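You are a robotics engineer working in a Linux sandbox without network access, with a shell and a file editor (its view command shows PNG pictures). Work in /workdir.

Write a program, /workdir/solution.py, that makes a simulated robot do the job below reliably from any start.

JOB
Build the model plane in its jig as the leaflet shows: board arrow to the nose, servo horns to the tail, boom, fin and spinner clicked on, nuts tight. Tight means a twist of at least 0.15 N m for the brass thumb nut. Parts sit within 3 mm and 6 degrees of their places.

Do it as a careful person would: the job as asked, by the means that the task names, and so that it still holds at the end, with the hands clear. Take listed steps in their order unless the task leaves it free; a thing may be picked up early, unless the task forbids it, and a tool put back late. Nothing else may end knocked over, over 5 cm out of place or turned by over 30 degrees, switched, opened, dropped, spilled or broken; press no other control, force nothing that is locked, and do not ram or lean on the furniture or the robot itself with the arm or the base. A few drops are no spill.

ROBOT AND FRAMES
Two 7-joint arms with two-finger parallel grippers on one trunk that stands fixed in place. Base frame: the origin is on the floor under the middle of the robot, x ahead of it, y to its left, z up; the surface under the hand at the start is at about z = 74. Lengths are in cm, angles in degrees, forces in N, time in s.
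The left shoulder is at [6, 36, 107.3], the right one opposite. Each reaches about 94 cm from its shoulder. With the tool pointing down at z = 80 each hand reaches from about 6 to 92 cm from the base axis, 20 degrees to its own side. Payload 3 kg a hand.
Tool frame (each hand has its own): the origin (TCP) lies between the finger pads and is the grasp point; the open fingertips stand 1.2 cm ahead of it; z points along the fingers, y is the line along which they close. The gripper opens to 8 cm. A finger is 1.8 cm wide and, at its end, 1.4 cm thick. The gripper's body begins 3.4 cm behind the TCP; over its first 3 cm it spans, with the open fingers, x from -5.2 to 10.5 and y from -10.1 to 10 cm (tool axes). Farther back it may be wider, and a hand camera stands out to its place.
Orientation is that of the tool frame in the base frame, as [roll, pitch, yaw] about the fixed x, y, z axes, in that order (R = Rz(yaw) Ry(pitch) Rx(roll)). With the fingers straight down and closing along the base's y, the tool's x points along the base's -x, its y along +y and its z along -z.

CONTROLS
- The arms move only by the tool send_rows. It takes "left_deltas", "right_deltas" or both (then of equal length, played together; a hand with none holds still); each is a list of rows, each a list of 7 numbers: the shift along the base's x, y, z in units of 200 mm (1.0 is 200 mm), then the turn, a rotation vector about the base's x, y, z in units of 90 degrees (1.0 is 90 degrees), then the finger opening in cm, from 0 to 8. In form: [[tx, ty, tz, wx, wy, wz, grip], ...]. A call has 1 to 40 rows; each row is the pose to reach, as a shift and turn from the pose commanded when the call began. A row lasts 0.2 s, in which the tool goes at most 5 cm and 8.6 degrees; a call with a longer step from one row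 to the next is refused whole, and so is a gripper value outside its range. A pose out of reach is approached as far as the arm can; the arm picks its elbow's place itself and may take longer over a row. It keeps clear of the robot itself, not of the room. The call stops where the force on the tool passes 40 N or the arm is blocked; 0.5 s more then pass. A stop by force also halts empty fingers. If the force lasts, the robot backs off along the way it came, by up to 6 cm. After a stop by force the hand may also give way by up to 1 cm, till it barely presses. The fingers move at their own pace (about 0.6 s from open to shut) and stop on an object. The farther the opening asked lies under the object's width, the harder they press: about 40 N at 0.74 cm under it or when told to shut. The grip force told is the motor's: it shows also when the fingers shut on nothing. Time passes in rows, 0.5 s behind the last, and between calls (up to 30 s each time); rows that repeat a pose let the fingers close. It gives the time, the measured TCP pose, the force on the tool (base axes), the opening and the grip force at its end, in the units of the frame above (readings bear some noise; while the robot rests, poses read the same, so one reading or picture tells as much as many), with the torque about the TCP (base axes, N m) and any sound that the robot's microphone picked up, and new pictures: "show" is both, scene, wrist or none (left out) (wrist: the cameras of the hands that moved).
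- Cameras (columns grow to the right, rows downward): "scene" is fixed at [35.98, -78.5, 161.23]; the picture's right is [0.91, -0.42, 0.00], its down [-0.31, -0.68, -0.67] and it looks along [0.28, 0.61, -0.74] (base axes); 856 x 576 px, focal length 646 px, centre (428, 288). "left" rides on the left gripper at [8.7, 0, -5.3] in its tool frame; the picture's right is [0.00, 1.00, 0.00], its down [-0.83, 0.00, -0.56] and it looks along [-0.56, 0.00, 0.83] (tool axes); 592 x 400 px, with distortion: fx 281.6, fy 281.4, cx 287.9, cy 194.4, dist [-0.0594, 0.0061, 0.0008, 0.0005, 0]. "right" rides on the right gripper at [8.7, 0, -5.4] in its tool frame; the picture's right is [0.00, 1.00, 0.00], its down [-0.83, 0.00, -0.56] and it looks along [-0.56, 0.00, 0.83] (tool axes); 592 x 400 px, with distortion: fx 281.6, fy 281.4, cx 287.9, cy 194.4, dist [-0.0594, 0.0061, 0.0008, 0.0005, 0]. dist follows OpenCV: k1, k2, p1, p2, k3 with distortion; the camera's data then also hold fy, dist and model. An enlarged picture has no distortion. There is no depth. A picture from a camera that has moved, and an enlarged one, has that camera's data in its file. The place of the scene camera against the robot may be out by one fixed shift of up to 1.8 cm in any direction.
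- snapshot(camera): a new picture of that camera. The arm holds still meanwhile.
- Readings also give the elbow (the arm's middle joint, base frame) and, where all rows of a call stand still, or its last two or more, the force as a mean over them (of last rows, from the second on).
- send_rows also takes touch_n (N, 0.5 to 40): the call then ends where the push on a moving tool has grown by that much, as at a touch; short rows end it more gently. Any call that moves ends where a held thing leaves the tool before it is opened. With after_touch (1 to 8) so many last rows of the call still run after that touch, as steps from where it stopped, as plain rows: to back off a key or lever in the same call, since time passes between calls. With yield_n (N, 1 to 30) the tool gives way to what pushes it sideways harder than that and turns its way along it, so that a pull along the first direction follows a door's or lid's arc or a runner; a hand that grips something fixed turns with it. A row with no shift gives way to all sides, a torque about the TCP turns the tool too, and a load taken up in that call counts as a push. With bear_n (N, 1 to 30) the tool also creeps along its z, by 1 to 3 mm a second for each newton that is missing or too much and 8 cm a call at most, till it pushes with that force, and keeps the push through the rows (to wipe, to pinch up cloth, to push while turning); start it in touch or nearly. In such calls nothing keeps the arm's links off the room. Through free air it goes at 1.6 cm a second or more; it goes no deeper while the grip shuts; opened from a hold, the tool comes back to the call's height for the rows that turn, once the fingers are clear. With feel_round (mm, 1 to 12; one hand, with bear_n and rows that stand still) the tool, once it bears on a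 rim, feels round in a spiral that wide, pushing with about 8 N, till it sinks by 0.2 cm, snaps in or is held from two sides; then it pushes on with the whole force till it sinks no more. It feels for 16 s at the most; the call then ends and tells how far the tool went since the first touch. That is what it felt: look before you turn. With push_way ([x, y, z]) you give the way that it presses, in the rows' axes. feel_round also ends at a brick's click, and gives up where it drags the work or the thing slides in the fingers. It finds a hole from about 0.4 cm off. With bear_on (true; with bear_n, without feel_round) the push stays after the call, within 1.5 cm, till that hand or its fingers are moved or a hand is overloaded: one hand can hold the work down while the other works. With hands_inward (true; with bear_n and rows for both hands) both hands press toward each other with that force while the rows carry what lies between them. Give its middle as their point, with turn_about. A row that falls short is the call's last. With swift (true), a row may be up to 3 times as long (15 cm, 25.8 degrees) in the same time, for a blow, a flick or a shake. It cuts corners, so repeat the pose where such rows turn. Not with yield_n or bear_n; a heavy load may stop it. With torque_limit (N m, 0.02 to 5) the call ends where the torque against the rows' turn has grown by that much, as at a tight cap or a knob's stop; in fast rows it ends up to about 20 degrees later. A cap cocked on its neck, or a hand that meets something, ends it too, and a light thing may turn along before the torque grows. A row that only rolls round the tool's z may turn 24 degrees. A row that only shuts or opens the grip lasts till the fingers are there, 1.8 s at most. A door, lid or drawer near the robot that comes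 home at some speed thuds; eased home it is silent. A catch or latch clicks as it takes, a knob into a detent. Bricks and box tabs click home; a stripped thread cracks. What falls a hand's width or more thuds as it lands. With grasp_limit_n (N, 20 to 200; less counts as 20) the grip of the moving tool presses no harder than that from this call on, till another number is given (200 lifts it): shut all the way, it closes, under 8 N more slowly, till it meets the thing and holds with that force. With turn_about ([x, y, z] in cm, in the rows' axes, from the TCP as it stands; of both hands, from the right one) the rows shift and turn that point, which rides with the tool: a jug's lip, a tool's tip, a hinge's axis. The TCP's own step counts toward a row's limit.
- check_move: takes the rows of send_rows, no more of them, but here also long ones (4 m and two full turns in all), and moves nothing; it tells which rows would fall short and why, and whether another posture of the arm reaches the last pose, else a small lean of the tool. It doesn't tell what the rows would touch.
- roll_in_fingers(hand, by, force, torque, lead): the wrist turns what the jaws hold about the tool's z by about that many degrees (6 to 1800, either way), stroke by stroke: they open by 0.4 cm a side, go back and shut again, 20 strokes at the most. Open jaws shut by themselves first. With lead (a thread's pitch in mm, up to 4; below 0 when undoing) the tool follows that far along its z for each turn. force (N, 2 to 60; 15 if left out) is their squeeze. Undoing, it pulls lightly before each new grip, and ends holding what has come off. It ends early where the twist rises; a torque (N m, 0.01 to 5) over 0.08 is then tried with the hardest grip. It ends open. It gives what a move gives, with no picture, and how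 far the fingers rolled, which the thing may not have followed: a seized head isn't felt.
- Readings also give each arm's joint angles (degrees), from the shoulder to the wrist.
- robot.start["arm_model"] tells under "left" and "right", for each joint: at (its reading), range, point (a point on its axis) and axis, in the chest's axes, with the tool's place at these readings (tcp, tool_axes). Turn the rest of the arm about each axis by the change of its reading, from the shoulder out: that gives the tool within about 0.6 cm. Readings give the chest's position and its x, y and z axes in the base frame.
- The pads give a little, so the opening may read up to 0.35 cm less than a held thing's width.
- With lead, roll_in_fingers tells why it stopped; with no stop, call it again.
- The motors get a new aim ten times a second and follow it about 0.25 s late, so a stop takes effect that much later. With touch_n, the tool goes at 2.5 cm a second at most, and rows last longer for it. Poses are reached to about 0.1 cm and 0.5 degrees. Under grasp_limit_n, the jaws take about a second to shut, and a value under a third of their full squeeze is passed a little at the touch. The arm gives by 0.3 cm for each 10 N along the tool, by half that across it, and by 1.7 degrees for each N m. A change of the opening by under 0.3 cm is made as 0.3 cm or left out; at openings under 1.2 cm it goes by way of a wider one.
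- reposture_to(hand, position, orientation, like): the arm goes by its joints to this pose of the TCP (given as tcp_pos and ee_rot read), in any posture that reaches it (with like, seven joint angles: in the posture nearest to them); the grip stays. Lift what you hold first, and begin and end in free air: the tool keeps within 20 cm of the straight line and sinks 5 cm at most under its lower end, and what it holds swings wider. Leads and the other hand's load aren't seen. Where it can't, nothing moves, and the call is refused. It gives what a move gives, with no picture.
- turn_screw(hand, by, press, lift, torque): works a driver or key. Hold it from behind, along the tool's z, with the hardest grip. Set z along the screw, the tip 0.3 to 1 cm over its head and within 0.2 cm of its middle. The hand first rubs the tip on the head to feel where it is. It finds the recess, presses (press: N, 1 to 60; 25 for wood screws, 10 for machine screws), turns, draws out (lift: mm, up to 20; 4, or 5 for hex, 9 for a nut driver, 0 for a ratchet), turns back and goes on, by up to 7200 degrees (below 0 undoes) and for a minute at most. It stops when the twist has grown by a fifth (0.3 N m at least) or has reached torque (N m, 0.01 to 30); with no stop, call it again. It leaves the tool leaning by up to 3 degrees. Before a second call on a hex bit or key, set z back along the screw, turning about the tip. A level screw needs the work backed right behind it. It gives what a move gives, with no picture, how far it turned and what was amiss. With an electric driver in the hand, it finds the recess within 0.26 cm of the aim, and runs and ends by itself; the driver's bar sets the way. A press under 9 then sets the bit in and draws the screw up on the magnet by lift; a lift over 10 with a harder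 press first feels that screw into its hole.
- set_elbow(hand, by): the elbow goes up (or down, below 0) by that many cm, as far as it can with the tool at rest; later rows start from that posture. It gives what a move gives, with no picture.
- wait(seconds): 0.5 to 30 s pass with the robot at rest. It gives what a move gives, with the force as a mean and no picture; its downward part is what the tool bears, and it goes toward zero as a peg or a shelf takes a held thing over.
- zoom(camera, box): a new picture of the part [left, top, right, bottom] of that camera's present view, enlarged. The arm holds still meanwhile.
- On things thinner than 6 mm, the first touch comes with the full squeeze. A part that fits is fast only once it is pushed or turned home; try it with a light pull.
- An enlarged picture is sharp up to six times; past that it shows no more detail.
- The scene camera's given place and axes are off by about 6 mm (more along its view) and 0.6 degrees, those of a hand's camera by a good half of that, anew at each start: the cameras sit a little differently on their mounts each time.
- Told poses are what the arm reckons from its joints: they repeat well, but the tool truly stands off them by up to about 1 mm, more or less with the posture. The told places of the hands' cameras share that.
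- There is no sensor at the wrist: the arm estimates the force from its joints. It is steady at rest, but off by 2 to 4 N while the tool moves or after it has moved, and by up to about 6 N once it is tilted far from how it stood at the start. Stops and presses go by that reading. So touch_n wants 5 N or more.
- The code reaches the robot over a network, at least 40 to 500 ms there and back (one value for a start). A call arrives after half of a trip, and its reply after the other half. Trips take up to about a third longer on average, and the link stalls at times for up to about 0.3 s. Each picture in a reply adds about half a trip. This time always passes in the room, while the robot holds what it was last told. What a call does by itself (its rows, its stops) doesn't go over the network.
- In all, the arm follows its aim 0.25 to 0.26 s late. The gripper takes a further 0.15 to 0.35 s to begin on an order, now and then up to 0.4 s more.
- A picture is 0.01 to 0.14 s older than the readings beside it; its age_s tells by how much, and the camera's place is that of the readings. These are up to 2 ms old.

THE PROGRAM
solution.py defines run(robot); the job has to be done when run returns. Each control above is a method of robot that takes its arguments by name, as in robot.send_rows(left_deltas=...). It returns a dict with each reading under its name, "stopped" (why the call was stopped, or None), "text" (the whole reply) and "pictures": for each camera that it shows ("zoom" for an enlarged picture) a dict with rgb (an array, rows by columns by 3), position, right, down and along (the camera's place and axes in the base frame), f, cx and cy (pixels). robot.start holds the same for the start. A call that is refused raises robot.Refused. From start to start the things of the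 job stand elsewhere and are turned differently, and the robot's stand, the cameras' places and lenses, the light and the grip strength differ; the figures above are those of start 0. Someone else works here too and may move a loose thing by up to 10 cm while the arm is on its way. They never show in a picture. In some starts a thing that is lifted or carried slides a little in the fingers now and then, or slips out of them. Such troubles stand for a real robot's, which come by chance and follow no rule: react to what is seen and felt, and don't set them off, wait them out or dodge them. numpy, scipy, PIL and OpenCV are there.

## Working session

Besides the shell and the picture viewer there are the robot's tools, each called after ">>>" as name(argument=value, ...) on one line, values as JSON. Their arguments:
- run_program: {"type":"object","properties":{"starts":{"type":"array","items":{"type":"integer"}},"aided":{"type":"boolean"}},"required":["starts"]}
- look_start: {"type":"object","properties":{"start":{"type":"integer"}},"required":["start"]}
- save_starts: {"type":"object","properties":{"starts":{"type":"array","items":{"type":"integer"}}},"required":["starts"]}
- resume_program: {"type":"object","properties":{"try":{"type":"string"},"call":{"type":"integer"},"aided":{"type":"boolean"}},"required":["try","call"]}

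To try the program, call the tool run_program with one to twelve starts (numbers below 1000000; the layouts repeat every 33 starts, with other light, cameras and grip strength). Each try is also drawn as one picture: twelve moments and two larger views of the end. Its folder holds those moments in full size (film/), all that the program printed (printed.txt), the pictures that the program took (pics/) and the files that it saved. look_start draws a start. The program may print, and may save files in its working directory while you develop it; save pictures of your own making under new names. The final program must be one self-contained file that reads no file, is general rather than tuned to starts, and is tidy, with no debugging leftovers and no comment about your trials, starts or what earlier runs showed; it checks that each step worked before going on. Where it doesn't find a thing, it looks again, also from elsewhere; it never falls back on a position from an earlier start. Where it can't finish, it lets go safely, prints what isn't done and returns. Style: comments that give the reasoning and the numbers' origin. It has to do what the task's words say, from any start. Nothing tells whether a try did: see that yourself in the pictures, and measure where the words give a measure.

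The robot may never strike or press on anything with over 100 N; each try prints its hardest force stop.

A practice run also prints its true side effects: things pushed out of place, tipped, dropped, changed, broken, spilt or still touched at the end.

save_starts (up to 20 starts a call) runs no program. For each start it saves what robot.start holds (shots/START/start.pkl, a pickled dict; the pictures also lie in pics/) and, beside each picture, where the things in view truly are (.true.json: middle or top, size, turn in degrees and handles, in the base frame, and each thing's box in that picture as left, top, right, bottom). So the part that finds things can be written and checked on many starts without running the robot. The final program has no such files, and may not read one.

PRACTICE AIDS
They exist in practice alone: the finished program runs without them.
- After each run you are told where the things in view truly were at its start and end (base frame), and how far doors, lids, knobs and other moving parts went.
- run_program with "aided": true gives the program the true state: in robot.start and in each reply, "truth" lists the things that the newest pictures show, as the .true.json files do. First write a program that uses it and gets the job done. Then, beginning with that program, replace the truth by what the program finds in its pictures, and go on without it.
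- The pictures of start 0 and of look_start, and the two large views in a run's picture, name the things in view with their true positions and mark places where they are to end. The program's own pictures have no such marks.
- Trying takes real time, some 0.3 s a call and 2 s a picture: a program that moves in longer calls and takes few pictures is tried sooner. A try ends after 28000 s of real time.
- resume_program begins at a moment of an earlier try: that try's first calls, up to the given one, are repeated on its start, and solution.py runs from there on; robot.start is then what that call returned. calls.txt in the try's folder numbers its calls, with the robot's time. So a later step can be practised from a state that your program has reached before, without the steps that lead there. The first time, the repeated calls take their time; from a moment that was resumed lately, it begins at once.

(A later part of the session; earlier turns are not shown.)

```bash
cd /workdir && cat src/i_plan.py
```

```text
# ----------------------------------------------------------------------------------------------
# Choosing arm and grip for a part, and the stops on the table that it may need on its way.
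# ----------------------------------------------------------------------------------------------

# From this far back along the tool the camera sees a part at 37 degrees to the fingers.
HOVER = 6.5


def lean(R):
    """The cost of tool axes: fingers straight down are best, and the line that they close along should be level."""
    down, tilt = np.degrees(np.arccos(np.clip(-R[..., 2, 2], -1, 1))), np.degrees(np.arcsin(np.minimum(np.abs(R[..., 2, 1]), 1)))
    return np.where((down < 92) & (tilt < 22), (down / 55) ** 2 + (tilt / 15) ** 2, np.inf)


class Stance:
    """An arm's way to stand at a part in the pose T: the margins' costs over a grip's shifts, and all other cost."""

    def __init__(self, T, crowding, cost):
        self.T, self.crowding, self.cost = T, crowding, cost


class Station:
    """Where a part is taken or left: any of some poses, which it leaves or enters by the shift `out`.
    That of a `step` is its seat, or lies `short` of it.  A part that comes here on an `errand` serves as a stick
    on its way, and has to reach so far `ahead` of the TCP for that."""

    def __init__(self, bench, poses, obstacles, margins, out=3 * Z, step=None, short=0.0):
        self.bench, self.poses, self.obstacles, self.margins = bench, np.array(poses), obstacles, margins
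        self.out, self.step, self.short, self.errand, self.ahead, self.known = out, step, short, None, -np.inf, {}
        self.upright = step is not None and step.fix == "thread"
        middle = self.poses[:, :3, 3].mean(0)
        self.points = obstacles.points[np.sum((obstacles.points - middle) ** 2, 1) < 34 ** 2]
        self.arms = [arm for arm in bench.arms if np.linalg.norm((middle - arm.chain.shoulder)[:2]) < 104]

    def leans(self, grip):
        costs = lean(self.poses @ grip.T) + (np.inf if grip.ahead < self.ahead else 0)
        return np.where(costs < 1e-3, costs, np.inf) if self.upright else costs

    def stances(self, grip, arm):
        """The few best ways for that arm to stand here with that grip."""
        if grip not in self.known:
            self.known[grip] = [Stance(T, grip.crowding(T, self.points, self.bench.plane[2, 3], self.margins)
                                       + np.where(self.upright * grip.sideways, np.inf, 0)[:, None], cost)
                                for T, cost in zip(self.poses, self.leans(grip)) if cost < np.inf]
        if (grip, arm) not in self.known:
            found = []
            for stance in self.known[grip]:
                costs = grip.costs + stance.crowding
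                tool = stance.T @ grip.at(costs.argmin())
                if costs.min() < np.inf and np.linalg.norm((tool[:3, 3] - arm.chain.shoulder)[:2]) < 90 \
                        and self.obstacles.walled(apply(tool, PALM.points)) > 0.3:
                    q, strain = arm.chain.posture(tool)
                    if strain < 8 and self.obstacles.arm_gap(arm, q) > -0.5:
                        found.append((costs.min(), Stance(stance.T, stance.crowding, stance.cost + 0.4 * strain)))
            self.known[grip, arm] = [stance for _, stance in sorted(found, key=lambda f: f[0] + f[1].cost)[:5]]
        return self.known[grip, arm]

    def margin(self, cost):
        return next(margin for margin in self.margins if margin.cost == cost)


class Move:
    """One arm carries a part from `source` to `goal`, with the tool at `hold` in the part's frame."""

    stick = None

    def __init__(self, arm, grip, take, taken, put, left):
        costs = grip.costs + taken.crowding + left.crowding
        index = costs.argmin()
        self.cost = costs.flat[index] + taken.cost + left.cost
        if self.cost < np.inf:
            self.arm, self.grip, self.hold, self.source, self.goal = arm, grip, grip.at(index), taken.T, left.T
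            self.take, self.put, self.shape, self.site = take, put, grip.shape, grip.T[:3, 3]
            self.opening = min(grip.width + 2 * take.margin(taken.crowding.flat[index]).pads, 8)
            self.release = min(grip.width + 2 * put.margin(left.crowding.flat[index]).pads, 8)

    def __lt__(self, other):
        return self.cost < other.cost

    def follow(self, T, q, shifted, reserve=7):
        """The pose and posture after a straight shift, or None if the arm can't follow it all the way."""
        for s in np.linspace(0, 1, 5):
            here, last = shift(*s * shifted) @ T, q
            q = None if last is None else self.arm.chain.posture(here, last, reserve)[0]
            if q is None or np.abs(q - last).max() > 30 or self.take.obstacles.arm_gap(self.arm, q) < -0.6:
                return None
        return here, q

    def comes_and_goes(self, bench, taking, leaving):
        """Whether the empty hand gets to the part, by way of its `hover`, and away from it afterwards.
        What has gone wrong twice isn't tried a third time."""
        arm, parked = self.arm, (self.arm.parking, self.arm.parked)
        tried = [move.source @ move.hold for move in bench.failed if move.arm is arm and move.shape is self.shape]
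        if sum(np.linalg.norm((T - taking[0])[:3, 3]) < 2 and angle_between(T, taking[0]) < 15 for T in tried) > 1 \
                or min(self.take.obstacles.hand_gaps(taking[0], self.opening)) < 0:
            return False
        self.hover, back = (self.follow(T, q, -cm * T[:3, 2], 2) for (T, q), cm in ((taking, HOVER), (leaving, HOVER / 2)))
        return bool(self.hover and back
                    and bench.route(arm, parked, self.hover, self.take.obstacles.beside(self.shape, self.source),
                                    self.opening if self.stick else 8, self.stick)
                    and bench.route(arm, back, parked, self.put.obstacles.beside(self.shape, self.goal), self.release, self.stick))

    def works(self, bench):
        """Follows the whole move through, and keeps the pose and posture `above` its goal."""
        taking, leaving = ((T, self.arm.chain.posture(T)[0]) for T in (self.source @ self.hold, self.goal @ self.hold))
        self.above = self.follow(*leaving, self.put.out)
        return bool(self.above and self.comes_and_goes(bench, taking, leaving) and bench.route(
            self.arm, taking, self.above, self.take.obstacles, self.grip.width, (self.shape, inv(self.hold))))

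    def swept(self):
        """The poses that the tool and the part go through near where the part lies."""
        return [self.source @ self.hold @ shift(0, 0, -back) for back in np.linspace(0, HOVER, 5)], [self.source]


class Drag(Move):
    """A move that draws a part along just over the table.  The jaws may stand askew, and then turn it as they shut."""

    LIFT = 0.25

    def __init__(self, arm, grip, take, taken):
        super().__init__(arm, grip, take, taken, take, taken)
        tool, site = self.source @ self.hold, apply(self.source, grip.T[:3, 3])
        across = self.source[:3, grip.axis] * np.sign(grip.T[grip.axis, 1])
        self.turned = shift(*site) @ turn(Z, np.degrees(swing(Z, across, tool[:3, 1]))) @ shift(*-site) @ self.source

    def swept(self):
        way = (self.goal - self.source)[:3, 3]
        shifts = [shift(*s * way + self.LIFT * Z) for s in np.linspace(0, 1, 2 + int(np.linalg.norm(way)))]
        return ([S @ self.source @ self.hold for S in shifts] + super().swept()[0],
                [S @ T for S in shifts for T in (self.source, self.turned)])

    def works(self, bench):
        obstacles, (tools, poses) = self.take.obstacles, self.swept()
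        if any(obstacles.gap(self.shape, T) < (0.1 if k > 3 else -0.1) for k, T in enumerate(poses)) \
                or any(np.any(np.less(obstacles.hand_gaps(T, self.opening), (0.1, 0.4))) for T in tools[1:]):
            return False
        taking = self.source @ self.hold, self.arm.chain.posture(self.source @ self.hold)[0]
        leaving = self.follow(*taking, (self.goal - self.source)[:3, 3])
        return bool(leaving) and self.comes_and_goes(bench, taking, leaving)


class Push(Drag):
    """A finger pushes a part along the table with one of its four sides.  With the jaws open, most of the gripper's
    body stands to one side of that finger, so this works in corners where no grip does.  Where even that finds no
    room, or no reach, a long part in the hand serves as a `stick`: that is its shape and its pose in the tool.

    The `numbers` are the tool's yaw, pitch and roll, the finger's place along the tool's y, how high the tip stays
    over the table and how far beside the part's middle, and the length of the push."""

    LOW, HIGH = np.array([(-180, -35, -30, -4, 0.2, -0.4, 2.5), (180, 52, 30, 4, 1.0, 0.4, 17)])

    def __init__(self, arm, part, take, stick, side, numbers):
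        self.arm, self.shape, self.source, self.take, self.put = arm, part.shape, part.T, take, take
        self.stick, self.side, self.numbers, self.site = stick, side, numbers, part.shape.middle
        yaw, pitch, roll, offset, lift, beside, length = numbers
        R = turn(Z, yaw) @ turn(X, roll) @ turn(Y, pitch) @ DOWN
        self.opening = self.release = arm.gap if stick else 2 * abs(offset)
        self.way = unit(apply(R, side) * (1, 1, 0))
        self.goal = shift(*length * self.way) @ part.T
        # Coordinates along the push, across it and up from what the part lies on, under its middle.
        frame = pose(np.c_[self.way, np.cross(Z, self.way), Z], np.r_[apply(part.T, self.site)[:2], part.level])
        body = apply(inv(frame) @ part.T, part.shape.cloud)
        body = body[np.abs(body[:, 1]) < 1]
        tips = ([(stick[0], R @ stick[1])] if stick else []) + fingers(R, self.opening)[::1 if offset > 0 else -1]
        tips = [apply(T, shape.cloud) @ frame[:3, :3] for shape, T in tips]
        z, lowest, top = lift - min(tip[:, 2].min() for tip in tips), tips[0][:, 2].min(), body[:, 2].max(initial=0)
        face = tips[0][tips[0][:, 2] < lowest + np.clip(top - lowest - z, 0.3, 1.5)]
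        # A stick's far end is known less well than a finger, and one that lies nearly level has no end to push with.
        place = (body[:, 0].min(initial=0) - (0.8 if stick else 0.45) - face[:, 0].max(), beside - face[:, 1].mean(), z)
        # A part that is only caught by its upper third rolls aside.
        self.overlap = 0.65 * top + 0.15 - z - tips[0][np.abs(tips[0][:, 1] + place[1]) < 0.25, 2].min(initial=9)
        self.hold = inv(part.T) @ pose(R, apply(frame, place))
        # A side that slants may tip the part or ride up on it.
        self.cost = (apply(R, side)[2] / 0.45) ** 2 + (pitch / 50) ** 2 + (roll / 30) ** 2 + lift + abs(beside) + length / 12 \
            + max(np.ptp(face[:, :2], axis=0).max() - 4, 0) + 5 * max(0.35 - lift, 0) * bool(stick)

    def room(self, obstacles, tool):
        gaps = np.add(obstacles.hand_gaps(tool, self.opening), (0.1, -0.1))
        return min(*gaps, obstacles.gap(self.stick[0], tool @ self.stick[1]) - 0.1) if self.stick else min(gaps)

    def margins(self, empty, full):
        """The room to spare at places along the way, among obstacles without the part and with it."""
        start, way = self.source @ self.hold, (self.goal - self.source)[:3, 3]
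        yield self.overlap
        # The places on the way in, along and out lie 0.5 cm apart, lest a corner be missed between them.
        places = [(0, back) for back in np.arange(HOVER, 0, -0.5)] + [(1, back) for back in np.arange(0.5, 4, 0.5)] \
            + [(along, 0) for along in np.linspace(0, 1, 2 + int(2 * np.linalg.norm(way)))[1:-1]]
        # Most tries fail, and a few places far apart show that soonest.
        for along, back in itertools.chain([(0, 0), (1, 0)], *(places[k::7] for k in (3, 0, 5, 1, 4, 2, 6))):
            tool = shift(*along * way) @ start @ shift(0, 0, -back)
            yield self.arm.chain.slack(tool) + 0.1
            yield self.room(empty if along else full, tool)
        # Far out, the wrist comes down over the fuselage.
        for along in (0, 1):
            q = self.arm.chain.posture(shift(*along * way) @ start, reserve=2)[0]
            yield 0 if q is None else (empty.arm_gap(self.arm, q) + 1) / 4

    def swept(self):
        way = (self.goal - self.source)[:3, 3]
        poses = [shift(*s * way) @ self.source for s in np.linspace(0, 1, 2 + int(2 * np.linalg.norm(way)))]
        return [T @ self.hold for T in poses] + Move.swept(self)[0], poses

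    def works(self, bench):
        start, way = self.source @ self.hold, (self.goal - self.source)[:3, 3]
        taking = start, self.arm.chain.posture(start, reserve=2)[0]
        leaving = self.follow(*taking, way, 2)
        return bool(leaving) and self.comes_and_goes(bench, taking, leaving)


class Places:
    """How awkward it would be to take a part that was shifted over the table, and how far it can slide each way."""

    def __init__(self, bench, part):
        self.bench, self.middle, things = bench, apply(part.T, part.shape.middle), bench.obstacles(part)
        self.outline = apply(part.T, part.shape.cloud)[::5, :2]
        things.around(self.middle, 32 + part.shape.radius)
        # The gripper's body comes down to 4 cm over the table and reaches 10.3 cm to each side.
        self.tall, self.every = (np.unique(np.round(2 * things.points[things.points[:, 2] > part.level + z, :2]), axis=0) / 2
                                 for z in (3.7, -1))
        self.every, least = cKDTree(self.every), min(things.gap(part.shape, part.T) - 0.03, 0.1)
        self.free = [next((cm - 0.5 for cm in np.arange(0.5, 18, 0.5) if not bench.on_table(self.middle + cm * way)
                           or things.gap(part.shape, shift(*cm * way) @ part.T) < least), 18) for way in ring(0, 0, 0, 1, 72)]
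        self.here = self.cost(np.zeros(3))

    def cost(self, way):
        reach = min(np.linalg.norm((self.middle + way - arm.chain.shoulder)[:2]) for arm in self.bench.arms)
        (x, y), narrow = (self.tall - (self.middle + way)[:2]).T, np.zeros(6)
        # How far tall things reach into a circle of 12 cm, along each of six lines through its middle.
        np.maximum.at(narrow, (np.degrees(np.arctan2(y, x)) // 30 % 6).astype(int), 12 - np.hypot(x, y))
        return narrow.max() / 4 + narrow.mean() / 2 + max(reach - 75, 0) / 2 + max(35 - reach, 0) \
            + max(3 - self.every.query(self.outline + way[:2], distance_upper_bound=3)[0].min(), 0) / 2

    def gain(self, way):
        """How much better the place at the end of that shift is; nothing if the part can't slide there."""
        free = self.free[round(np.degrees(np.arctan2(way[1], way[0])) / 5) % 72]
        return self.here - self.cost(way) if np.linalg.norm(way) <= free else 0


def moves(kind, take, put):
    """The moves from one station to another, about in the order of their cost."""
    bounds = [(grip.cost + take.leans(grip).min() + put.leans(grip).min(), grip) for grip in kind.grips]
    waiting = []
    for bound, grip in sorted((b for b in bounds if b[0] < np.inf), key=lambda b: b[0]):
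        # What a grip costs beyond this bound is seldom under 0.5.
        while waiting and waiting[0].cost < bound + 0.5:
            yield heapq.heappop(waiting)
        for arm in take.arms:
            if arm in put.arms and grip.costs.min() < np.inf:
                for taken in take.stances(grip, arm):
                    for move in (Move(arm, grip, take, taken, put, left) for left in put.stances(grip, arm)):
                        if move.cost < np.inf:
                            heapq.heappush(waiting, move)
    yield from sorted(waiting)


class Planner(Bench):
    def __init__(self, robot):
        super().__init__(robot)
        self.steps, self.failed, self.touches, spare = leaflet_steps(), [], [], list(self.parts)
        for step in self.steps:
            step.part = spare.pop([part.kind for part in spare].index(step.kind))

    def target(self, step):
        """Where the step's part belongs, and the way out from there."""
        base = self.plane if step.on is None else step.on.part.T if step.on.part.mounted else self.target(step.on)[0]
        return base @ step.place, base[:3, :3] @ step.out

    def coming(self, steps):
        """The parts of those steps that are still to do, as they will stand."""
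        return [(step.kind.shape, self.target(step)[0]) for step in steps if not step.part.mounted]

    def source(self, part, T, obstacles, margins=TAKING):
        return Station(self, [T @ S for S in part.kind.alike], obstacles, margins)

    def seat(self, step, obstacles, short=0.0):
        """The station at the step's place, or `short` of it for a grip that can't go the whole way."""
        T, out = self.target(step)
        return Station(self, [shift(*short * out) @ T @ S for S in step.kind.alike], obstacles, LEAVING,
                       (step.lead + 1 - short) * out, step, short)

    def surroundings(self, step):
        """The things round the step's part as they will stand at its turn."""
        earlier = [other for other in self.steps[:self.steps.index(step)] if not other.part.mounted]
        return Obstacles(self.plane, self.things(step.part, *[other.part for other in earlier]) + self.coming(earlier))

    def seats(self, step):
        """The step's seat, and one short of it where pegs or a pocket would hold the part there."""
        then, holds = self.surroundings(step), step.lead > 1.05 and not step.level
        return [self.seat(step, then, short) for short in (0, 0.55)[:1 + holds]]

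    def spots(self, part, obstacles):
        """Free places on the table, away from the plane as it will be: two in easy reach of both arms, one of each."""
        things = Obstacles(self.plane, obstacles.things + self.coming(self.steps))
        spots = apply(self.plane, list(itertools.product(np.arange(-52, 46, 2.0), np.arange(-38 + part.shape.radius, 20, 2), [0])))
        free = cKDTree(things.points[:, :2]).query(spots[:, :2])[0] - part.shape.radius
        spots, costs = spots[free > 2], np.maximum(9 - free[free > 2], 0) / 2
        away = np.linalg.norm(spots - part.T[:3, 3], axis=1)
        each = []
        for arm in self.arms:
            reach, apart = (np.linalg.norm((spots - point)[:, :2], axis=1) for point in (arm.chain.shoulder, self.other(arm).parking[:3, 3]))
            each.append(np.maximum(reach - 62, 0) / 8 + np.maximum(42 - reach, 0) / 6 + np.maximum(32 - apart, 0) / 3)
        chosen = []
        for awkward in (np.max(each, 0), np.max(each, 0), *each):
            chosen += itertools.islice((spot for spot in spots[np.argsort(costs + awkward + away / 60)]
                                        if all(np.linalg.norm(spot - other) > 12 for other in chosen)), 1)
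        return chosen

    def stops(self, part, obstacles):
        """Stations on the table, for each way that the part can lie.  The hand can turn a part by some 85 degrees
        between two stops, so the part may also be left on an edge, to rock the last 14 degrees by itself."""
        stations, table = [], self.plane[2, 3]
        for spot in self.spots(part, obstacles):
            for rest in part.kind.rests:
                centred = shift(*-apply(rest, part.shape.middle)[:2]) @ rest
                tilts = [turn(axis, 14 * s) for axis in (X, Y) for s in SIDES]
                for count, rocks in ((18, [np.eye(4)]), (8, tilts))[:1 + (rest[2, :3] @ part.T[2, :3] < 0.7)]:
                    poses = [part.kind.grounded(shift(*spot) @ S @ rock @ centred, table) for S in spins(count) for rock in rocks]
                    stations.append(Station(self, poses, obstacles, LEAVING[:1]))
        return stations

    def onward(self, part, take, via, seats, count, limit):
        """The first move of a way to one of the seats by `count` of the stops, whose last move costs under the limit."""
        if not count:
            for seat in seats:
                cheap = itertools.takewhile(lambda move: move.cost < limit, moves(part.kind, take, seat))
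                sound = (move for move in cheap if move.cost + 3 * move.grip.cost < limit)
                for move in itertools.islice(sound, 12):
                    if move.works(self):
                        return move
            return None
        for stop in via:
            tried = [take.poses[0]]
            for move in itertools.islice(moves(part.kind, take, stop), 80):
                if len(tried) < 6 and time.process_time() < self.patience \
                        and not any(part.kind.same(move.goal, goal, 1, 50) for goal in tried) and move.works(self):
                    tried.append(move.goal)
                    # The part won't lie just as planned, so the hand must have the wider margin there.
                    there = self.source(part, part.kind.settled(move.goal, self.plane[2, 3]),
                                        (stop if count > 1 else seats[0]).obstacles, TAKING[:1])
                    if self.onward(part, there, via, seats, count - 1, limit):
                        return move
        return None

    def ways(self, part, obstacles, seats, tries):
        """The first move toward one of the seats, for the first of these (stops, limit) pairs that has one, or None."""
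        take, via = self.source(part, part.T, obstacles), self.stops(part, obstacles)
        for count, limit in tries:
            self.patience = time.process_time() + 2 * limit + 5
            move = self.onward(part, take, via, seats, count, limit)
            if move:
                return move
        return None

    def plan(self, step):
        """The next move for the step's part, as things will stand at the step's turn, or None.
        A stop on the table is worth it where it leads to a much better hold."""
        return self.ways(step.part, self.surroundings(step), self.seats(step), ((0, 5), (1, 5), (0, 14), (1, 14), (2, 14)))

    def clearing(self, step, room=0.2):
        """A move that takes the step's part from its place now, best to where it can be mounted from, or None.
        If it has to be a push, that leaves the hand so much `room`."""
        part, now = step.part, self.obstacles(step.part)
        take = self.source(part, part.T, now)
        # What lies upside down is best turned onto its side.
        via = sorted(self.stops(part, now), key=lambda stop: part.T[2, 2] < -0.7 and abs(stop.poses[0][2, 2]) > 0.5)
        anywhere = next((move for stop in via for move in itertools.islice(moves(part.kind, take, stop), 12) if move.works(self)), None)
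        if anywhere:
            return self.ways(part, now, self.seats(step), ((1, 5), (1, 14))) or anywhere
        return self.drag(part, take) or self.push(part, take.arms, room)

    def endangered(self, step):
        """Whether the step's part lies where the plane will grow, or where it will be out of the hand's way by then."""
        ahead = self.coming(self.steps[:self.steps.index(step)])
        return Obstacles(self.plane, ahead).gap(step.kind.shape, step.part.T) < 1.5 or not self.plan(step)

    def drag(self, part, take):
        """A way to draw a part that no grip can lift to where the hand has room and reach for it, or None."""
        places, ways = Places(self, part), np.vstack([ring(0, 0, 0, r, 24) for r in (3, 6, 9, 13, 17)])
        gains = np.array([places.gain(way) - np.linalg.norm(way) / 15 for way in ways])
        goals = [shift(*ways[k]) for k in np.argsort(-gains) if gains[k] > 0.5]
        self.patience = time.process_time() + 60
        # The better half of the places is worth a search through all the pinches.
        for some in filter(None, (goals[:len(goals) // 2:1 + len(goals) // 30], goals[len(goals) // 2::1 + len(goals) // 20])):
            for grip in part.kind.pinches(part.T[2, :3]) if time.process_time() < self.patience else ():
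                for arm in take.arms if take.leans(grip).min() < np.inf and grip.costs.min() < np.inf else ():
                    for move in (Drag(arm, grip, take, taken) for taken in take.stances(grip, arm)[:2]):
                        for goal in some:
                            move.goal = goal @ move.source
                            if move.works(self):
                                return move
        return None

    def push(self, part, arms, wanted, stick=None):
        """A way to push a part to a better place with the `wanted` room to spare, or None.  That room is often a narrow
        one among seven numbers: many tries are strewn over their ranges, then the better ones are varied ever less."""
        places, random = Places(self, part), self.random
        take = self.source(part, part.T, self.obstacles(part))
        empty = Obstacles(self.plane, take.obstacles.things, 0.8).around(places.middle, 45 if stick else 36)
        full = empty.beside(part.shape, part.T).around(places.middle, 35 if stick else 24)

        def rated(push, bar):
            gain = places.gain((push.goal - push.source)[:3, 3])
            base, least = min(gain, 5) - push.cost if gain > 0.2 * places.here else -np.inf, 0.6
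            for margin in push.margins(empty, full) if base > -np.inf else ():
                least = min(least, margin)
                if base + 12 * least < bar:
                    break
            return base + 12 * least, least, push

        span, tries = Push.HIGH - Push.LOW, []
        for arm, side in itertools.product(arms, (X, -X, Y, -Y)):
            tries += heapq.nlargest(8, (rated(Push(arm, part, take, stick, side, Push.LOW + span * random.random(7)), -25)
                                        for _ in range(1000)), key=lambda t: t[0])
        for keep, step in ((48, 0.12), (28, 0.06), (16, 0.03), (12, 0.015)):
            tries = heapq.nlargest(keep, (t for t in tries if t[0] > -np.inf), key=lambda t: t[0])
            for k, _ in itertools.product(range(len(tries)), range(90)):
                merit, _, push = tries[k]
                varied = push.numbers + span * step * (0.4, 1, 1, 2, 2, 3, 2) * random.normal(size=7) * (random.random(7) < 0.5)
                varied[1:] = np.clip(varied, Push.LOW, Push.HIGH)[1:]
                tries[k] = max(tries[k], rated(Push(push.arm, part, take, stick, push.side, varied), merit), key=lambda t: t[0])
        self.log("  pushes", [(round(m, 1), round(l, 2)) for m, l, _ in sorted(tries, key=lambda t: -t[0])[:5]])
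        return next((push for _, least, push in sorted(tries, key=lambda t: -t[0]) if least > wanted and push.works(self)), None)

    def stick_move(self, stick, arm, ahead, errand):
        """The next move toward having that long part in this arm's hand as a stick, or None."""
        now = self.obstacles(stick)
        ends = [stop for stop in self.stops(stick, now) if arm in stop.arms]
        for stop in ends:
            stop.arms, stop.ahead, stop.errand = [arm], ahead, errand
        return self.ways(stick, now, ends, ((0, 14), (1, 14))) if ends else None

    def second_grip(self, step):
        """A move that takes the step's part where it stands, not quite home, with room to push it on."""
        part, (T, out), obstacles = step.part, self.target(step), self.obstacles(step.part)
        proud = (part.T - T)[:3, 3] @ out
        for short in (0, 0.15, 0.55) if proud > 0.8 else (0, 0.15):
            seat = self.seat(step, obstacles, short)
            for move in itertools.islice((m for m in moves(part.kind, seat, seat) if m.source is m.goal), 12):
                if move.works(self):
                    move.source = shift(*(proud - short) * out) @ move.goal
                    return move
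        return None

    def blocker(self, step, staying, room):
        """The step of the loose part that is most in the way of the hand at this step's part, or None."""
        near = {other: other.part.T for other in self.steps if other is not step and other not in staying
                and not other.part.mounted and other.part.T is not None
                and np.linalg.norm((other.part.T - step.part.T)[:3, 3]) < 20 + other.kind.shape.radius}
        for other in near:
            other.part.T = None
        move = near and self.clearing(step, room)
        for other, T in near.items():
            other.part.T = T
        if not move:
            return None
        tools, poses = move.swept()
        gaps = {}
        for other, T in near.items():
            thing = Obstacles(self.plane, [(other.kind.shape, T)])
            gaps[other] = min(*(min(thing.hand_gaps(tool, move.opening)) for tool in tools),
                              *(thing.gap(step.kind.shape, place) for place in poses))
        return min(gaps, key=gaps.get) if min(gaps.values()) < 2 else None
```

```bash
cd /workdir && cat src/j_job.py | head -270
```

```text
# ----------------------------------------------------------------------------------------------
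# The job: taking parts, setting them down or in place, and checking each of these.
# ----------------------------------------------------------------------------------------------

# With fewer edge points than these in view, a part counts as hidden.
FEW = 40


class Job(Planner):
    def take_stock(self):
        """Finds the jig, the leaflet and the parts, and how the cameras truly sit."""
        self.plane = self.find_jig([Picture(self.robot.start["pictures"][arm.side], arm.camera, fingers(arm.tool, arm.gap))
                                    for arm in self.arms])
        # Nothing on the bench is higher than the leaflet's 25 cm, so these moves need no map.
        for x, y, z in ((46, 24, 112), (38, 26, 122), (56, 28, 116)):
            if self.plane is None:
                for arm, s in zip(self.arms, (1, -1)):
                    T = shift(x, s * y, z) @ DOWN
                    arm.swing_to(arm.chain.posture(T)[0], T)
                self.plane = self.find_jig([arm.picture() for arm in self.arms])
        if self.plane is None:
            raise Trouble("the jig wasn't found")
        pictures = []
        for round in range(3):
            pictures += self.survey(round)
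            if self.calibrate(pictures):
                self.leaflet = self.find_leaflet(pictures)
                self.locate([part for part in self.parts if part.T is None], pictures, dropped=round > 0)
                if self.leaflet is not None and all(part.T is not None for part in self.parts):
                    return
        if self.leaflet is None:
            raise Trouble("the fuselage and the leaflet didn't both show clearly")

    def views(self, arm, part, T, near):
        """Pictures of a part in the pose T: a close one round the point `near`, and a whole one if the part is large."""
        if part.shape.radius < 4:
            return [arm.picture(apply(T, part.shape.middle), part.shape.radius + 0.3)]
        return [arm.picture(near, 3.0), arm.picture()]

    def lies_free(self, part, pictures):
        """Whether the part shows clearly on the table in these pictures, and leans on nothing."""
        return self.locate([part], pictures, dropped=True) and self.settle(part, part.T, pictures, 0.3).support > 0.5 \
            and self.obstacles(part).gap(part.shape, part.T) > 0.3

    def proud(self, step, T):
        """How far out a part in the pose T stands on its pegs or in its pocket; None if it doesn't stand there."""
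        seat, out = self.target(step)
        proud = (T - seat)[:3, 3] @ out
        return proud if -0.4 < proud < step.lead - 0.3 and step.kind.same(T, shift(*proud * out) @ seat, 0.3, 8) else None

    def lies_otherwise(self, step, pictures):
        """Whether the step's part is found where a fall may have left it: in its place, on the jig or the plane,
        or where it showed only weakly on the table.  The likeliest places get a close look from three sides."""
        part, (seat, out), table = step.part, self.target(step), self.plane[2, 3]
        guesses = [] if part.T is None else [part.T]
        guesses += [shift(*cm * out) @ seat for cm in np.arange(0, step.lead + 0.5, 0.5)] + self.aloft(part, pictures)
        fits = sorted((self.settle(part, T, pictures, 0.7, True) for T in guesses), key=lambda fit: -fit.proof)
        part.T = None
        twins = [other.T for other in self.parts if other.kind is part.kind and other.T is not None]
        fits = [fit for fit in fits if fit.proof > 0.33 and not any(part.kind.same(fit.T, T, 0.6, 181) for T in twins)]
        for _ in range(3):
            if not fits:
                break
            middle = apply(fits[0].T, part.shape.middle)
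            here = [fit for fit in fits if part.kind.same(fit.T, fits[0].T, 1 + part.shape.radius / 2, 181)]
            fits, close = [fit for fit in fits if fit not in here], list(self.look_round(middle, part.shape.radius + 1))
            best = max((self.settle(part, fit.T, close, 0.6, True) for fit in here[:12]), key=lambda fit: fit.proof)
            best = self.settle(part, best.T, close, 0.3, True)
            proud, flat = self.proud(step, best.T), part.kind.settled(best.T, table)
            self.log("  aloft", part.kind.name, f"{here[0].proof:.2f} {best.proof:.2f}/{best.count}", show(inv(self.plane) @ best.T), proud, self.obstacles(part).gap(part.shape, best.T))
            if best.proof > 0.45:
                if proud is not None:
                    part.T, part.pushes = shift(*proud * out) @ part.kind.nearest(seat, best.T), 1
                else:
                    part.T = flat if part.kind.same(best.T, flat, 0.3, 6) else best.T
                return True
        return False

    def search(self, step):
        """Looks for a part that isn't where it was thought to be: round where it was last, then all over the table."""
        part, pictures = step.part, []
        for picture in () if part.last_seen is None else self.look_round(np.r_[part.last_seen[:2], self.plane[2, 3]]):
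            pictures.append(picture)
            if len(pictures) > 1 and self.lies_free(part, pictures):
                return
        for round in range(4):
            if pictures and self.lies_otherwise(step, pictures):
                return
            pictures = self.survey(round) if round < 3 else []
            if pictures and self.lies_free(part, pictures):
                return
        raise Failure(f"the {part.kind.name} wasn't found")

    def sight(self, arm, part, move, T, slack):
        """The pose of a part that is about to be taken, from a close look; it was thought to be T."""
        site = move.site
        fit = self.settle(part, T, self.views(arm, part, T, apply(T, site)), slack)
        self.log("  sight", f"{fit.support:.2f}/{fit.count}", fit.moved[:3], np.degrees(fit.moved[3:]))
        if fit.count < FEW or part.pushes and fit.support < 0.45:
            # The plane is in the camera's way, or a part in its place shows edge on: what was seen before has to do.
            fit.T = T
        elif fit.support < 0.45:
            part.lose(apply(T, part.shape.middle))
            raise Trouble("it isn't where it was")
        if part.kind.round and abs(T[2, 2]) > 0.7:
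            # A round part shows no turn about its axis.
            fit.T = shift(*(apply(fit.T, site) - apply(T, site))) @ T
        part.T = part.kind.grounded(part.kind.nearest(fit.T, T), apply(T, part.shape.points)[:, 2].min())
        # The slant of a small round part is hard to see, and matters little.
        if not part.kind.same(part.T, T, 0.8 * slack, (25 if part.kind.round else 10) * slack):
            raise Trouble("it has moved a little")
        return part.T

    def close_in(self, arm, tool):
        arm.go(tool @ shift(0, 0, -3.0))
        left = np.linalg.norm(arm.feel(tool, 8, 0.4))
        if left > 0.25:
            self.touches.append(tool[:3, 3])
            raise Trouble(f"the hand touched something {left:.1f} cm early")

    def approach(self, part, move):
        """Brings the open hand to a part.  As that may be moved meanwhile, it is looked at again on the way."""
        arm = move.arm
        self.park(self.other(arm))
        self.travel(arm, *move.hover)
        arm.jaws(move.opening)
        T = self.sight(arm, part, move, move.source, 0.5)
        if isinstance(move, Push):
            T = shift(*apply(T, move.site) - apply(move.source, move.site)) @ move.source
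        if min(self.obstacles(part).hand_gaps(T @ move.hold, move.opening)) < -0.1:
            raise Trouble("it lies a little otherwise, and leaves no room for that grip")
        self.close_in(arm, T @ move.hold)

    def take(self, part, move):
        """Grips a part, after a last look just before the jaws shut."""
        arm, site = move.arm, move.site
        self.approach(part, move)
        self.sight(arm, part, move, part.T, 0.35)
        # Cardboard buckles under the jaws' full force.  Along its chord even their least limit, 20 N, dents it,
        # which draws its holes together; jaws that are only asked for 0.35 cm less than its length press with 11 N.
        chordwise = part.kind.card and move.grip.axis == 0
        arm.shut(20 if move.grip.askew or part.kind.card else 200, move.grip.thickness - 0.35 if chordwise else 0)
        self.log("  shut", "gap %.2f of %.2f" % (arm.gap, move.grip.width), arm.reply[arm.side + "_grasp_force"])
        # The pads give by up to 0.35 cm, and a round part sinks into their grooves.
        if not (arm.holds and move.grip.thickness - 0.55 < arm.gap < move.grip.width + 0.15):
            raise Trouble(f"the jaws shut to {arm.gap:.1f} cm, not {move.grip.thickness:.1f} cm")
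        # Shutting centres the part between the pads and turns its faces square to them.
        off = apply(inv(arm.tool) @ part.T, site) - apply(inv(move.hold), site)
        part.in_hand = shift(*off * (1, 0, 1)) @ inv(move.hold)

    def check_hold(self, arm, part, pictures):
        """Measures how the part sits in the fingers, and returns whether it was in view for that.
        It can slide along the pads and turn about their normal."""
        T, others = arm.tool @ part.in_hand, self.things(part)
        firm = Fit(part.shape, T, pictures, (0.07, 0.06, 0.07, 0.7, 1.0, 0.7), 0.25, arm.tool, arm.tool[:3, 3], others)
        slid = Fit(part.shape, T, pictures, (0.5, 0.06, 0.5, 1.0, 10, 1.0), 1.0, arm.tool, arm.tool[:3, 3], others)
        fit = slid if slid.support > firm.support + 0.06 else firm
        self.log("  hold", f"{firm.support:.2f} {slid.support:.2f}/{firm.count}", firm.moved[:3], np.degrees(firm.moved[3:]), slid.moved[:3], np.degrees(slid.moved[3:]))
        if firm.count < FEW:
            return False
        if fit.support < 0.4:
            raise Trouble("it doesn't show in the fingers as it should")
        part.in_hand = inv(arm.tool) @ fit.T
        return True

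    def base_seen(self, step, pictures, part_pose):
        """How far off these pictures show what the step's part goes on: this takes out the arm's own error."""
        base, where = step.on and step.on.part, self.target(step)[0][:3, 3]
        shape, T = (base.shape, base.T) if base else (FUSELAGE, self.plane)
        others = [thing for thing in self.things(step.part, base) if thing[0] is not shape] + [(step.kind.shape, part_pose)]
        fit = Fit(shape, T, pictures, (0.12, 0.12, 0.1, *[0.7 if base else 0.2] * 3), 0.3, pivot=where, others=others)
        self.log("  base", f"{fit.support:.2f}/{fit.count}", fit.moved[:3], np.degrees(fit.moved[3:]), np.sqrt(np.diag(fit.covariance))[:3] * 10)
        return fit.T @ inv(T) if fit.support > 0.35 else np.eye(4)

    def let_go(self, arm, part, opening):
        part.T, part.in_hand = arm.tool @ part.in_hand, None
        arm.jaws(opening)
        arm.back_off(HOVER / 2)

    def set_down(self, part, move, T):
        """Sets the held part down on the table, in about the pose T."""
        arm = move.arm
        self.travel(arm, shift(0, 0, 3) @ T @ move.hold, part=part)
        self.check_hold(arm, part, self.views(arm, part, arm.tool @ part.in_hand, arm.tool[:3, 3]))
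        tool = part.kind.grounded(T @ move.hold @ part.in_hand, self.plane[2, 3] + 0.04) @ inv(part.in_hand)
        arm.go(shift(0, 0, 0.8) @ tool, 1.0)
        left = np.linalg.norm(arm.feel(tool))
        self.log("  down", left)
        if left > 0.5:
            self.touches.append(tool[:3, 3])
            raise Trouble(f"it touched something {left:.1f} cm over the table")
        self.let_go(arm, part, move.release)
        part.T = part.kind.settled(part.T, self.plane[2, 3])

    def draw_out(self, part, move):
        """Draws the held part along and lets it go.  How it lies then is left to a new look."""
        arm = move.arm
        arm.go(shift(0, 0, move.LIFT) @ arm.aim)
        arm.feel(move.goal @ inv(move.source) @ arm.aim, 8, 0.6)
        self.log("  drawn", arm.reply.get("stopped"))
        arm.feel(shift(0, 0, -move.LIFT) @ arm.aim)
        self.let_go(arm, part, move.release)
        self.park(arm)
        part.lose(apply(part.T, part.shape.middle))

    def shove(self, part, push, stick=None):
        """Pushes a part along, gently, with the finger or stick that stands behind it.  It is left to a new look."""
        arm, start = push.arm, push.arm.aim
        arm.feel(push.goal @ inv(push.source) @ start, 8, 0.6)
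        self.log("  pushed", arm.reply.get("stopped"))
        part.T = arm.aim @ inv(start) @ part.T
        try:
            arm.go(shift(*-0.4 * push.way) @ arm.aim, 0.4)
            arm.back_off(HOVER / 2)
            self.park(arm, stick)
        finally:
            part.lose(apply(part.T, part.shape.middle))

    def rake(self, arm, stick, part):
        """Pushes a part out of its corner with the long part that was just taken."""
        self.park(arm, stick)
        self.check_hold(arm, stick, self.views(arm, stick, arm.tool @ stick.in_hand, arm.tool[:3, 3]))
        push = self.push(part, [arm], 0.05, (stick.shape, stick.in_hand))
        if push:
            self.log(part.kind.name, "rake", describe(push))
            self.travel(arm, *push.hover, part=stick)
            self.close_in(arm, push.source @ push.hold)
            self.shove(part, push, stick)

    def push_in(self, arm, tool, out, searching):
        """Pushes against `out`, if need be feeling round for the holes; returns how far the hand then is from `tool`."""
        arm.bear(-out, 12, **({"feel_round": 3} if searching else {}))
        self.log("  on", "left %.2f" % ((arm.tool - tool)[:3, 3] @ out), apply(inv(tool), arm.tool[:3, 3]), arm.force, arm.clicked, said(arm))
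        return (arm.tool - tool)[:3, 3] @ out

    def insert(self, step, move):
        """Brings the held part onto its pegs or into its pocket, aiming by pictures that show both."""
        arm, part = move.arm, step.part
        seat, out = self.target(step)
        self.travel(arm, *move.above, part=part)
        for _ in range(3):
            pictures = self.views(arm, part, arm.tool @ part.in_hand, arm.tool[:3, 3])
            pictures += [arm.picture(seat[:3, 3] + step.lead / 2 * out, 4.5)] if len(pictures) < 2 else []
            if not self.check_hold(arm, part, pictures):
                # The propeller's blade can stand between camera and spinner; from farther out it doesn't.
                self.travel(arm, shift(*6 * out) @ move.above[0], part=part)
                self.check_hold(arm, part, self.views(arm, part, arm.tool @ part.in_hand, arm.tool[:3, 3]))
                self.travel(arm, *move.above, part=part)
            goal = self.base_seen(step, pictures, arm.tool @ part.in_hand) @ move.goal
            tool, way = goal @ inv(part.in_hand), np.linalg.norm(move.put.out) - 1
            arm.go(shift(*(way + 0.4) * out) @ tool, 0.4)
            left = -arm.feel(tool) @ out
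            self.log("  in", "left %.2f of %.2f" % (left, way), arm.force, (arm.reply["stopped"] or "")[:60], arm.clicked)
            if left > 0.15 and step.fix != "thread":
                # It stands on the tips of its pegs, or only rubs on them.
                left = self.push_in(arm, tool, out, left > way - 0.45)
                if 1.4 < left < way - 0.45:
                    # A wing meets its second peg 2.9 cm after the first.
                    left = self.push_in(arm, tool, out, True)
            # A nut sinks 0.4 cm over the stud's tip before it meets the thread.
            if left < way - (0.25 if step.fix == "thread" else 0.45):
                return
            arm.go(shift(*(way + 1) * out) @ tool, 0.5)
        raise Trouble("it doesn't go in")

    def press(self, arm, step):
        """Pushes the held part home; one that has to click, harder each time till it does."""
        if arm.opening and step.fix == "click":
```

```bash
cd /workdir && cat src/j_job.py | tail -n +271
```

```text
            arm.shut(20)
        for newtons in (14, 22, 30) if step.fix == "click" else (8,):
            arm.bear(-self.target(step)[1], newtons)
            self.log("  press", newtons, arm.tool[:3, 3], arm.force, said(arm))
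            if arm.clicked:
                break

    def tighten(self, arm):
        """Runs a nut down its 1 mm thread.  0.25 N m leaves room for the wrist's error over the 0.15 asked for."""
        for _ in range(6):
            reply = arm.call("roll_in_fingers", hand=arm.side, by=1800, force=15, torque=0.25, lead=1.0)
            arm.aim, arm.opening, arm.grasp = arm.tool, arm.gap, None
            self.log("  roll", arm.tool[:3, 3], arm.gap, said(arm))
            if reply["stopped"]:
                return "torque asked" in reply["stopped"]
        return False

    def check_seat(self, arm, step, fast):
        """Looks at the part in its place, and returns how far out it stands along its way in.
        One that was heard or felt to be `fast` is there even if it shows badly."""
        part, (seat, out) = step.part, self.target(step)
        axes = pose(np.c_[unit(np.cross(self.plane[:3, 1], out)), self.plane[:3, 1], out], (0, 0, 0))
        felt = (part.T - seat)[:3, 3] @ out
        for back in (0, 6):
            if back:
                self.travel(arm, shift(*back * out) @ arm.aim)
            pictures = self.views(arm, part, part.T, seat[:3, 3])
            pictures += [arm.picture(seat[:3, 3], 4.5)] if len(pictures) < 2 else []
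            drift = self.base_seen(step, pictures, part.T)
            home, others = drift @ part.kind.nearest(seat, part.T), [(shape, drift @ T) for shape, T in self.things(part)]
            # What stopped short in the hand may still stand there, or may have dropped home since.
            fits = {cm: Fit(part.shape, shift(*cm * out) @ home, pictures, (0.06, 0.06, 0.4, 1.5, 1.5, 1.5), 0.7, axes,
                            home[:3, 3] + cm * out, others) for cm in ((0, felt) if felt > 0.9 and not fast else (0,))}
            start, fit = max(fits.items(), key=lambda item: item[1].support)
            if fit.count >= FEW:
                break
        self.log("  seat", f"{fit.support:.2f}/{fit.count}", fit.moved[:3] + start * Z, np.degrees(fit.moved[3:]))
        if fit.support < 0.4 and not fast:
            part.lose(seat[:3, 3])
            raise Trouble("it doesn't show in its place")
        # Pegs and pockets leave less slant than a picture from above can tell.
        moved = fit.moved * (1, 1, 1, 0, 0, 1) * (fit.support >= 0.4)
        part.T = inv(drift) @ fit.frame @ nudge(moved) @ inv(fit.frame) @ shift(*start * out) @ home
        return start + moved[2]

    def mount(self, step, move):
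        """Puts the held part in its place, or pushes it on there, and checks that it is home and fast."""
        arm, part = move.arm, step.part
        arm.clicked = False
        if not part.pushes:
            self.insert(step, move)
        if step.fix == "thread":
            fast = self.tighten(arm)
        else:
            if part.pushes or (step.fix == "click" or step.level) and not move.put.short:
                self.press(arm, step)
            fast = arm.clicked and step.fix == "click"
        part.pushes += 1
        self.let_go(arm, part, move.release)
        proud = self.check_seat(arm, step, fast)
        # The task allows 0.3 cm; a picture tells the depth to about 0.1.
        if fast and proud > 0.4:
            raise Failure(f"the {part.kind.name} is stuck {proud:.1f} cm short of its place")
        part.mounted = fast or step.fix is None and proud < 0.22

    def carry_out(self, part, move):
        """Makes a move and returns whether it went well.  If not, it gets to a state that the job can go on from."""
        self.log(part.kind.name, "mount" if move.put.step else "stick" if move.put.errand else type(move).__name__.lower(), describe(move))
        try:
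            if isinstance(move, Push):
                self.approach(part, move)
                self.shove(part, move)
            else:
                self.take(part, move)
                if move.put.step:
                    self.mount(move.put.step, move)
                elif isinstance(move, Drag):
                    self.draw_out(part, move)
                else:
                    if move.put.errand:
                        part.T = move.goal
                        self.rake(move.arm, part, move.put.errand)
                    self.set_down(part, move, move.goal)
            self.checkpoint()
            return True
        except Trouble as trouble:
            print(f"{part.kind.name}: {trouble}")
            self.log("  TROUBLE", trouble)
            self.failed.append(move)
            self.recover(part, move)
            self.checkpoint()
            return False

    def make_room(self, step, waiting, room):
        """Moves a neighbour of the step's part away, if that helps; returns whether it does."""
        blocker = self.blocker(step, waiting, room)
        if blocker:
            self.log(step.kind.name, "blocked by", blocker.kind.name)
            self.advance(blocker, False, (*waiting, step))
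        return bool(blocker)

    def free(self, step, waiting):
        """Does something for a part that the hand can't get at: moves a neighbour away, or else pushes it with a
        finger that has very little room, or else with the boom or the bridge.  Returns whether there was a way."""
        part = step.part
        arms = sorted(self.arms, key=lambda arm: np.linalg.norm(arm.chain.shoulder - part.T[:3, 3]))
        if self.make_room(step, waiting, 0.2):
            return True
        push = self.push(part, arms, 0.1)
        if push:
            self.carry_out(part, push)
        if push or self.make_room(step, waiting, 0.1):
            return True
        sticks = [other for other in self.parts if other.kind in (BOOM, BRIDGE) and other is not part and not other.mounted]
        # A stick that reaches 12 cm ahead of the TCP can stand upright; with 7 cm the gripper still clears the fuselage.
        for ahead, arm, stick in itertools.product((12, 7), arms, sticks):
            for _ in range(4):
                self.find_lost()
                move = self.stick_move(stick, arm, ahead, part)
                went = move and self.carry_out(stick, move)
                if part.T is None:
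                    return True
                if not move or went and move.put.errand:
                    break
        return False

    def find_lost(self):
        """Looks for the parts whose poses are unknown.  After a touch where all should be free, the loose parts
        round there are checked first, as one of them may have been moved."""
        while self.touches:
            pictures = list(self.look_round(np.r_[self.touches.pop()[:2], self.plane[2, 3]]))
            for part in [part for part in self.parts if part.T is not None and not (part.mounted or part.pushes)]:
                fit = self.settle(part, part.T, pictures, 0.4)
                self.log("  review", part.kind.name, f"{fit.support:.2f}/{fit.count}", fit.moved[:3])
                if fit.count >= FEW and (fit.support < 0.45 or not part.kind.same(fit.T, part.T, 0.3, 25)):
                    part.lose(apply(part.T, part.shape.middle))
        for step in self.steps:
            if step.part.T is None:
                self.search(step)

    def attempt(self, step, mounting, waiting):
        """Does the next thing toward what `advance` is to do, and returns whether that is done."""
        part = step.part
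        self.find_lost()
        if not (mounting or waiting or self.endangered(step)):
            return True
        # What doesn't go home when it is pushed on twice is lifted out and put in anew.
        move = 0 < part.pushes < (5 if step.level else 3) and self.second_grip(step)
        if not move:
            if part.pushes and step.level:
                raise Failure(f"the {part.kind.name} doesn't go home on its shaft")
            part.pushes = 0
            move = mounting and self.plan(step) or self.clearing(step)
        if move:
            return self.carry_out(part, move) and bool(part.mounted or waiting)
        if not self.free(step, waiting):
            raise Failure(f"the {part.kind.name} lies where no hand can take it")
        return False

    def advance(self, step, mounting, waiting=()):
        """Mounts the step's part or, ahead of its turn, sees to it that it can be mounted then.
        If other steps are `waiting` for the room that the part takes up, it only goes out of their way."""
        for _ in range(24):
            try:
                if self.attempt(step, mounting, waiting):
                    return
            except Trouble as trouble:
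                print(f"{step.kind.name}: {trouble}")
                self.log("  TROUBLE outside", trouble)
        raise Failure(f"the {step.kind.name} gave trouble time after time")

    def lay_down(self, arm):
        """Lowers whatever the hand may hold till it touches something, and lets it go."""
        if arm.holds:
            arm.feel(shift(0, 0, TABLE + 1.3 - arm.aim[2, 3]) @ arm.aim, 6, 0.4)
            arm.jaws(arm.gap + 0.7)
            arm.back_off(HOVER / 2)

    def recover(self, part, move):
        """After a trouble the hand draws back.  A part that it still holds goes back to the table by feel alone,
        and is looked for anew like one that has slipped out."""
        arm, T, table = move.arm, move.source, self.plane[2, 3]
        if part.in_hand is None:
            arm.jaws(arm.opening if arm.grasp is None else move.opening)
            if np.linalg.norm((arm.tool - T @ move.hold)[:3, 3]) < HOVER - 1:
                arm.feel(move.hover[0], 12, 0.8)
            return
        try:
            if apply(T, part.shape.points)[:, 2].min() > table + 0.3:
                T = part.kind.grounded(shift(*self.spots(part, self.obstacles(part))[0] - apply(T, part.shape.middle)) @ T, table)
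            if arm.holds:
                self.travel(arm, shift(0, 0, 6) @ T @ move.hold, part=part)
        finally:
            part.lose(arm.tool[:3, 3])
            self.lay_down(arm)

    def straighten(self, step):
        """Mounting the spinner can turn the propeller, which the leaflet shows upright.  If it has, the jaws close
        loosely round the upper blade, which is 1.6 cm wide at their tips, and swing it back."""
        part, seat = step.part, step.kind.nearest(self.target(step)[0], step.part.T)
        hub, back, part.mounted = apply(seat, part.shape.middle), shift(0, 0, -HOVER), False
        arm, tool = min(((arm, pose(self.plane @ S @ DOWN, hub + 5.8 * Z)) for arm in self.arms for S in spins(2)),
                        key=lambda choice: sum(choice[0].chain.posture(choice[1] @ up)[1] for up in (np.eye(4), back)))
        self.park(self.other(arm))
        self.travel(arm, tool @ back)
        arm.jaws(5)
        for swings in range(4):
            pictures, others = self.views(arm, part, seat, hub + 2 * Z), self.things(part)
            fit = max((Fit(part.shape, seat @ turn(Z, angle), pictures, (0.1, 0.1, 0.15, 1, 1, 4), 0.4, seat, hub, others)
                       for angle in range(-56, 57, 8)), key=lambda fit: fit.proof)
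            angle = np.degrees(rotvec(inv(seat) @ fit.T)[2])
            self.log("  propeller turned by %.1f" % angle, f"{fit.support:.2f}/{fit.count}", arm.side, arm.tool[:3, 0])
            if fit.support < 0.4:
                raise Failure("the propeller doesn't show upright")
            # The task allows 6 degrees; a picture tells the angle to about one.
            part.T, part.mounted = seat @ turn(Z, angle), abs(angle) < 5
            if abs(angle) < 3 or swings == 3:
                return
            # The hand leans with the blade by 25 degrees at most; a blade that slants more needs a wider gap.
            leaning = np.clip(angle, -25, 25)
            start = pose(seat @ turn(Z, leaning) @ inv(seat) @ tool, apply(part.T @ inv(seat), tool[:3, 3]))
            self.travel(arm, start @ back)
            self.close_in(arm, start)
            arm.jaws(1.75 + abs(angle - leaning) / 20)
            arm.feel(tool)
            arm.jaws(5)
            arm.back_off(HOVER)

    def build(self):
        for k, step in enumerate(self.steps):
            # From the boom on, the plane overhangs the table: first clear away what would be caught under it.
            for later in self.steps[k + 1:] if step.kind is BOOM and not step.part.mounted else ():
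                self.advance(later, False)
                self.checkpoint()
            if not step.part.mounted:
                self.advance(step, True)
        self.straighten(self.steps[-2])

    def finish(self):
        """Lets go of what is still held, takes the hands clear and tells what isn't done."""
        for arm in self.arms if self.plane is not None else ():
            try:
                self.lay_down(arm)
                self.park(arm)
            except Trouble as trouble:
                print(f"The {arm.side} hand isn't clear: {trouble}")
        left = [step.kind.name for step in self.steps if not step.part.mounted]
        print(f"Not mounted: {', '.join(left)}." if left else "The plane is built.")

    def checkpoint(self):
        pass
```

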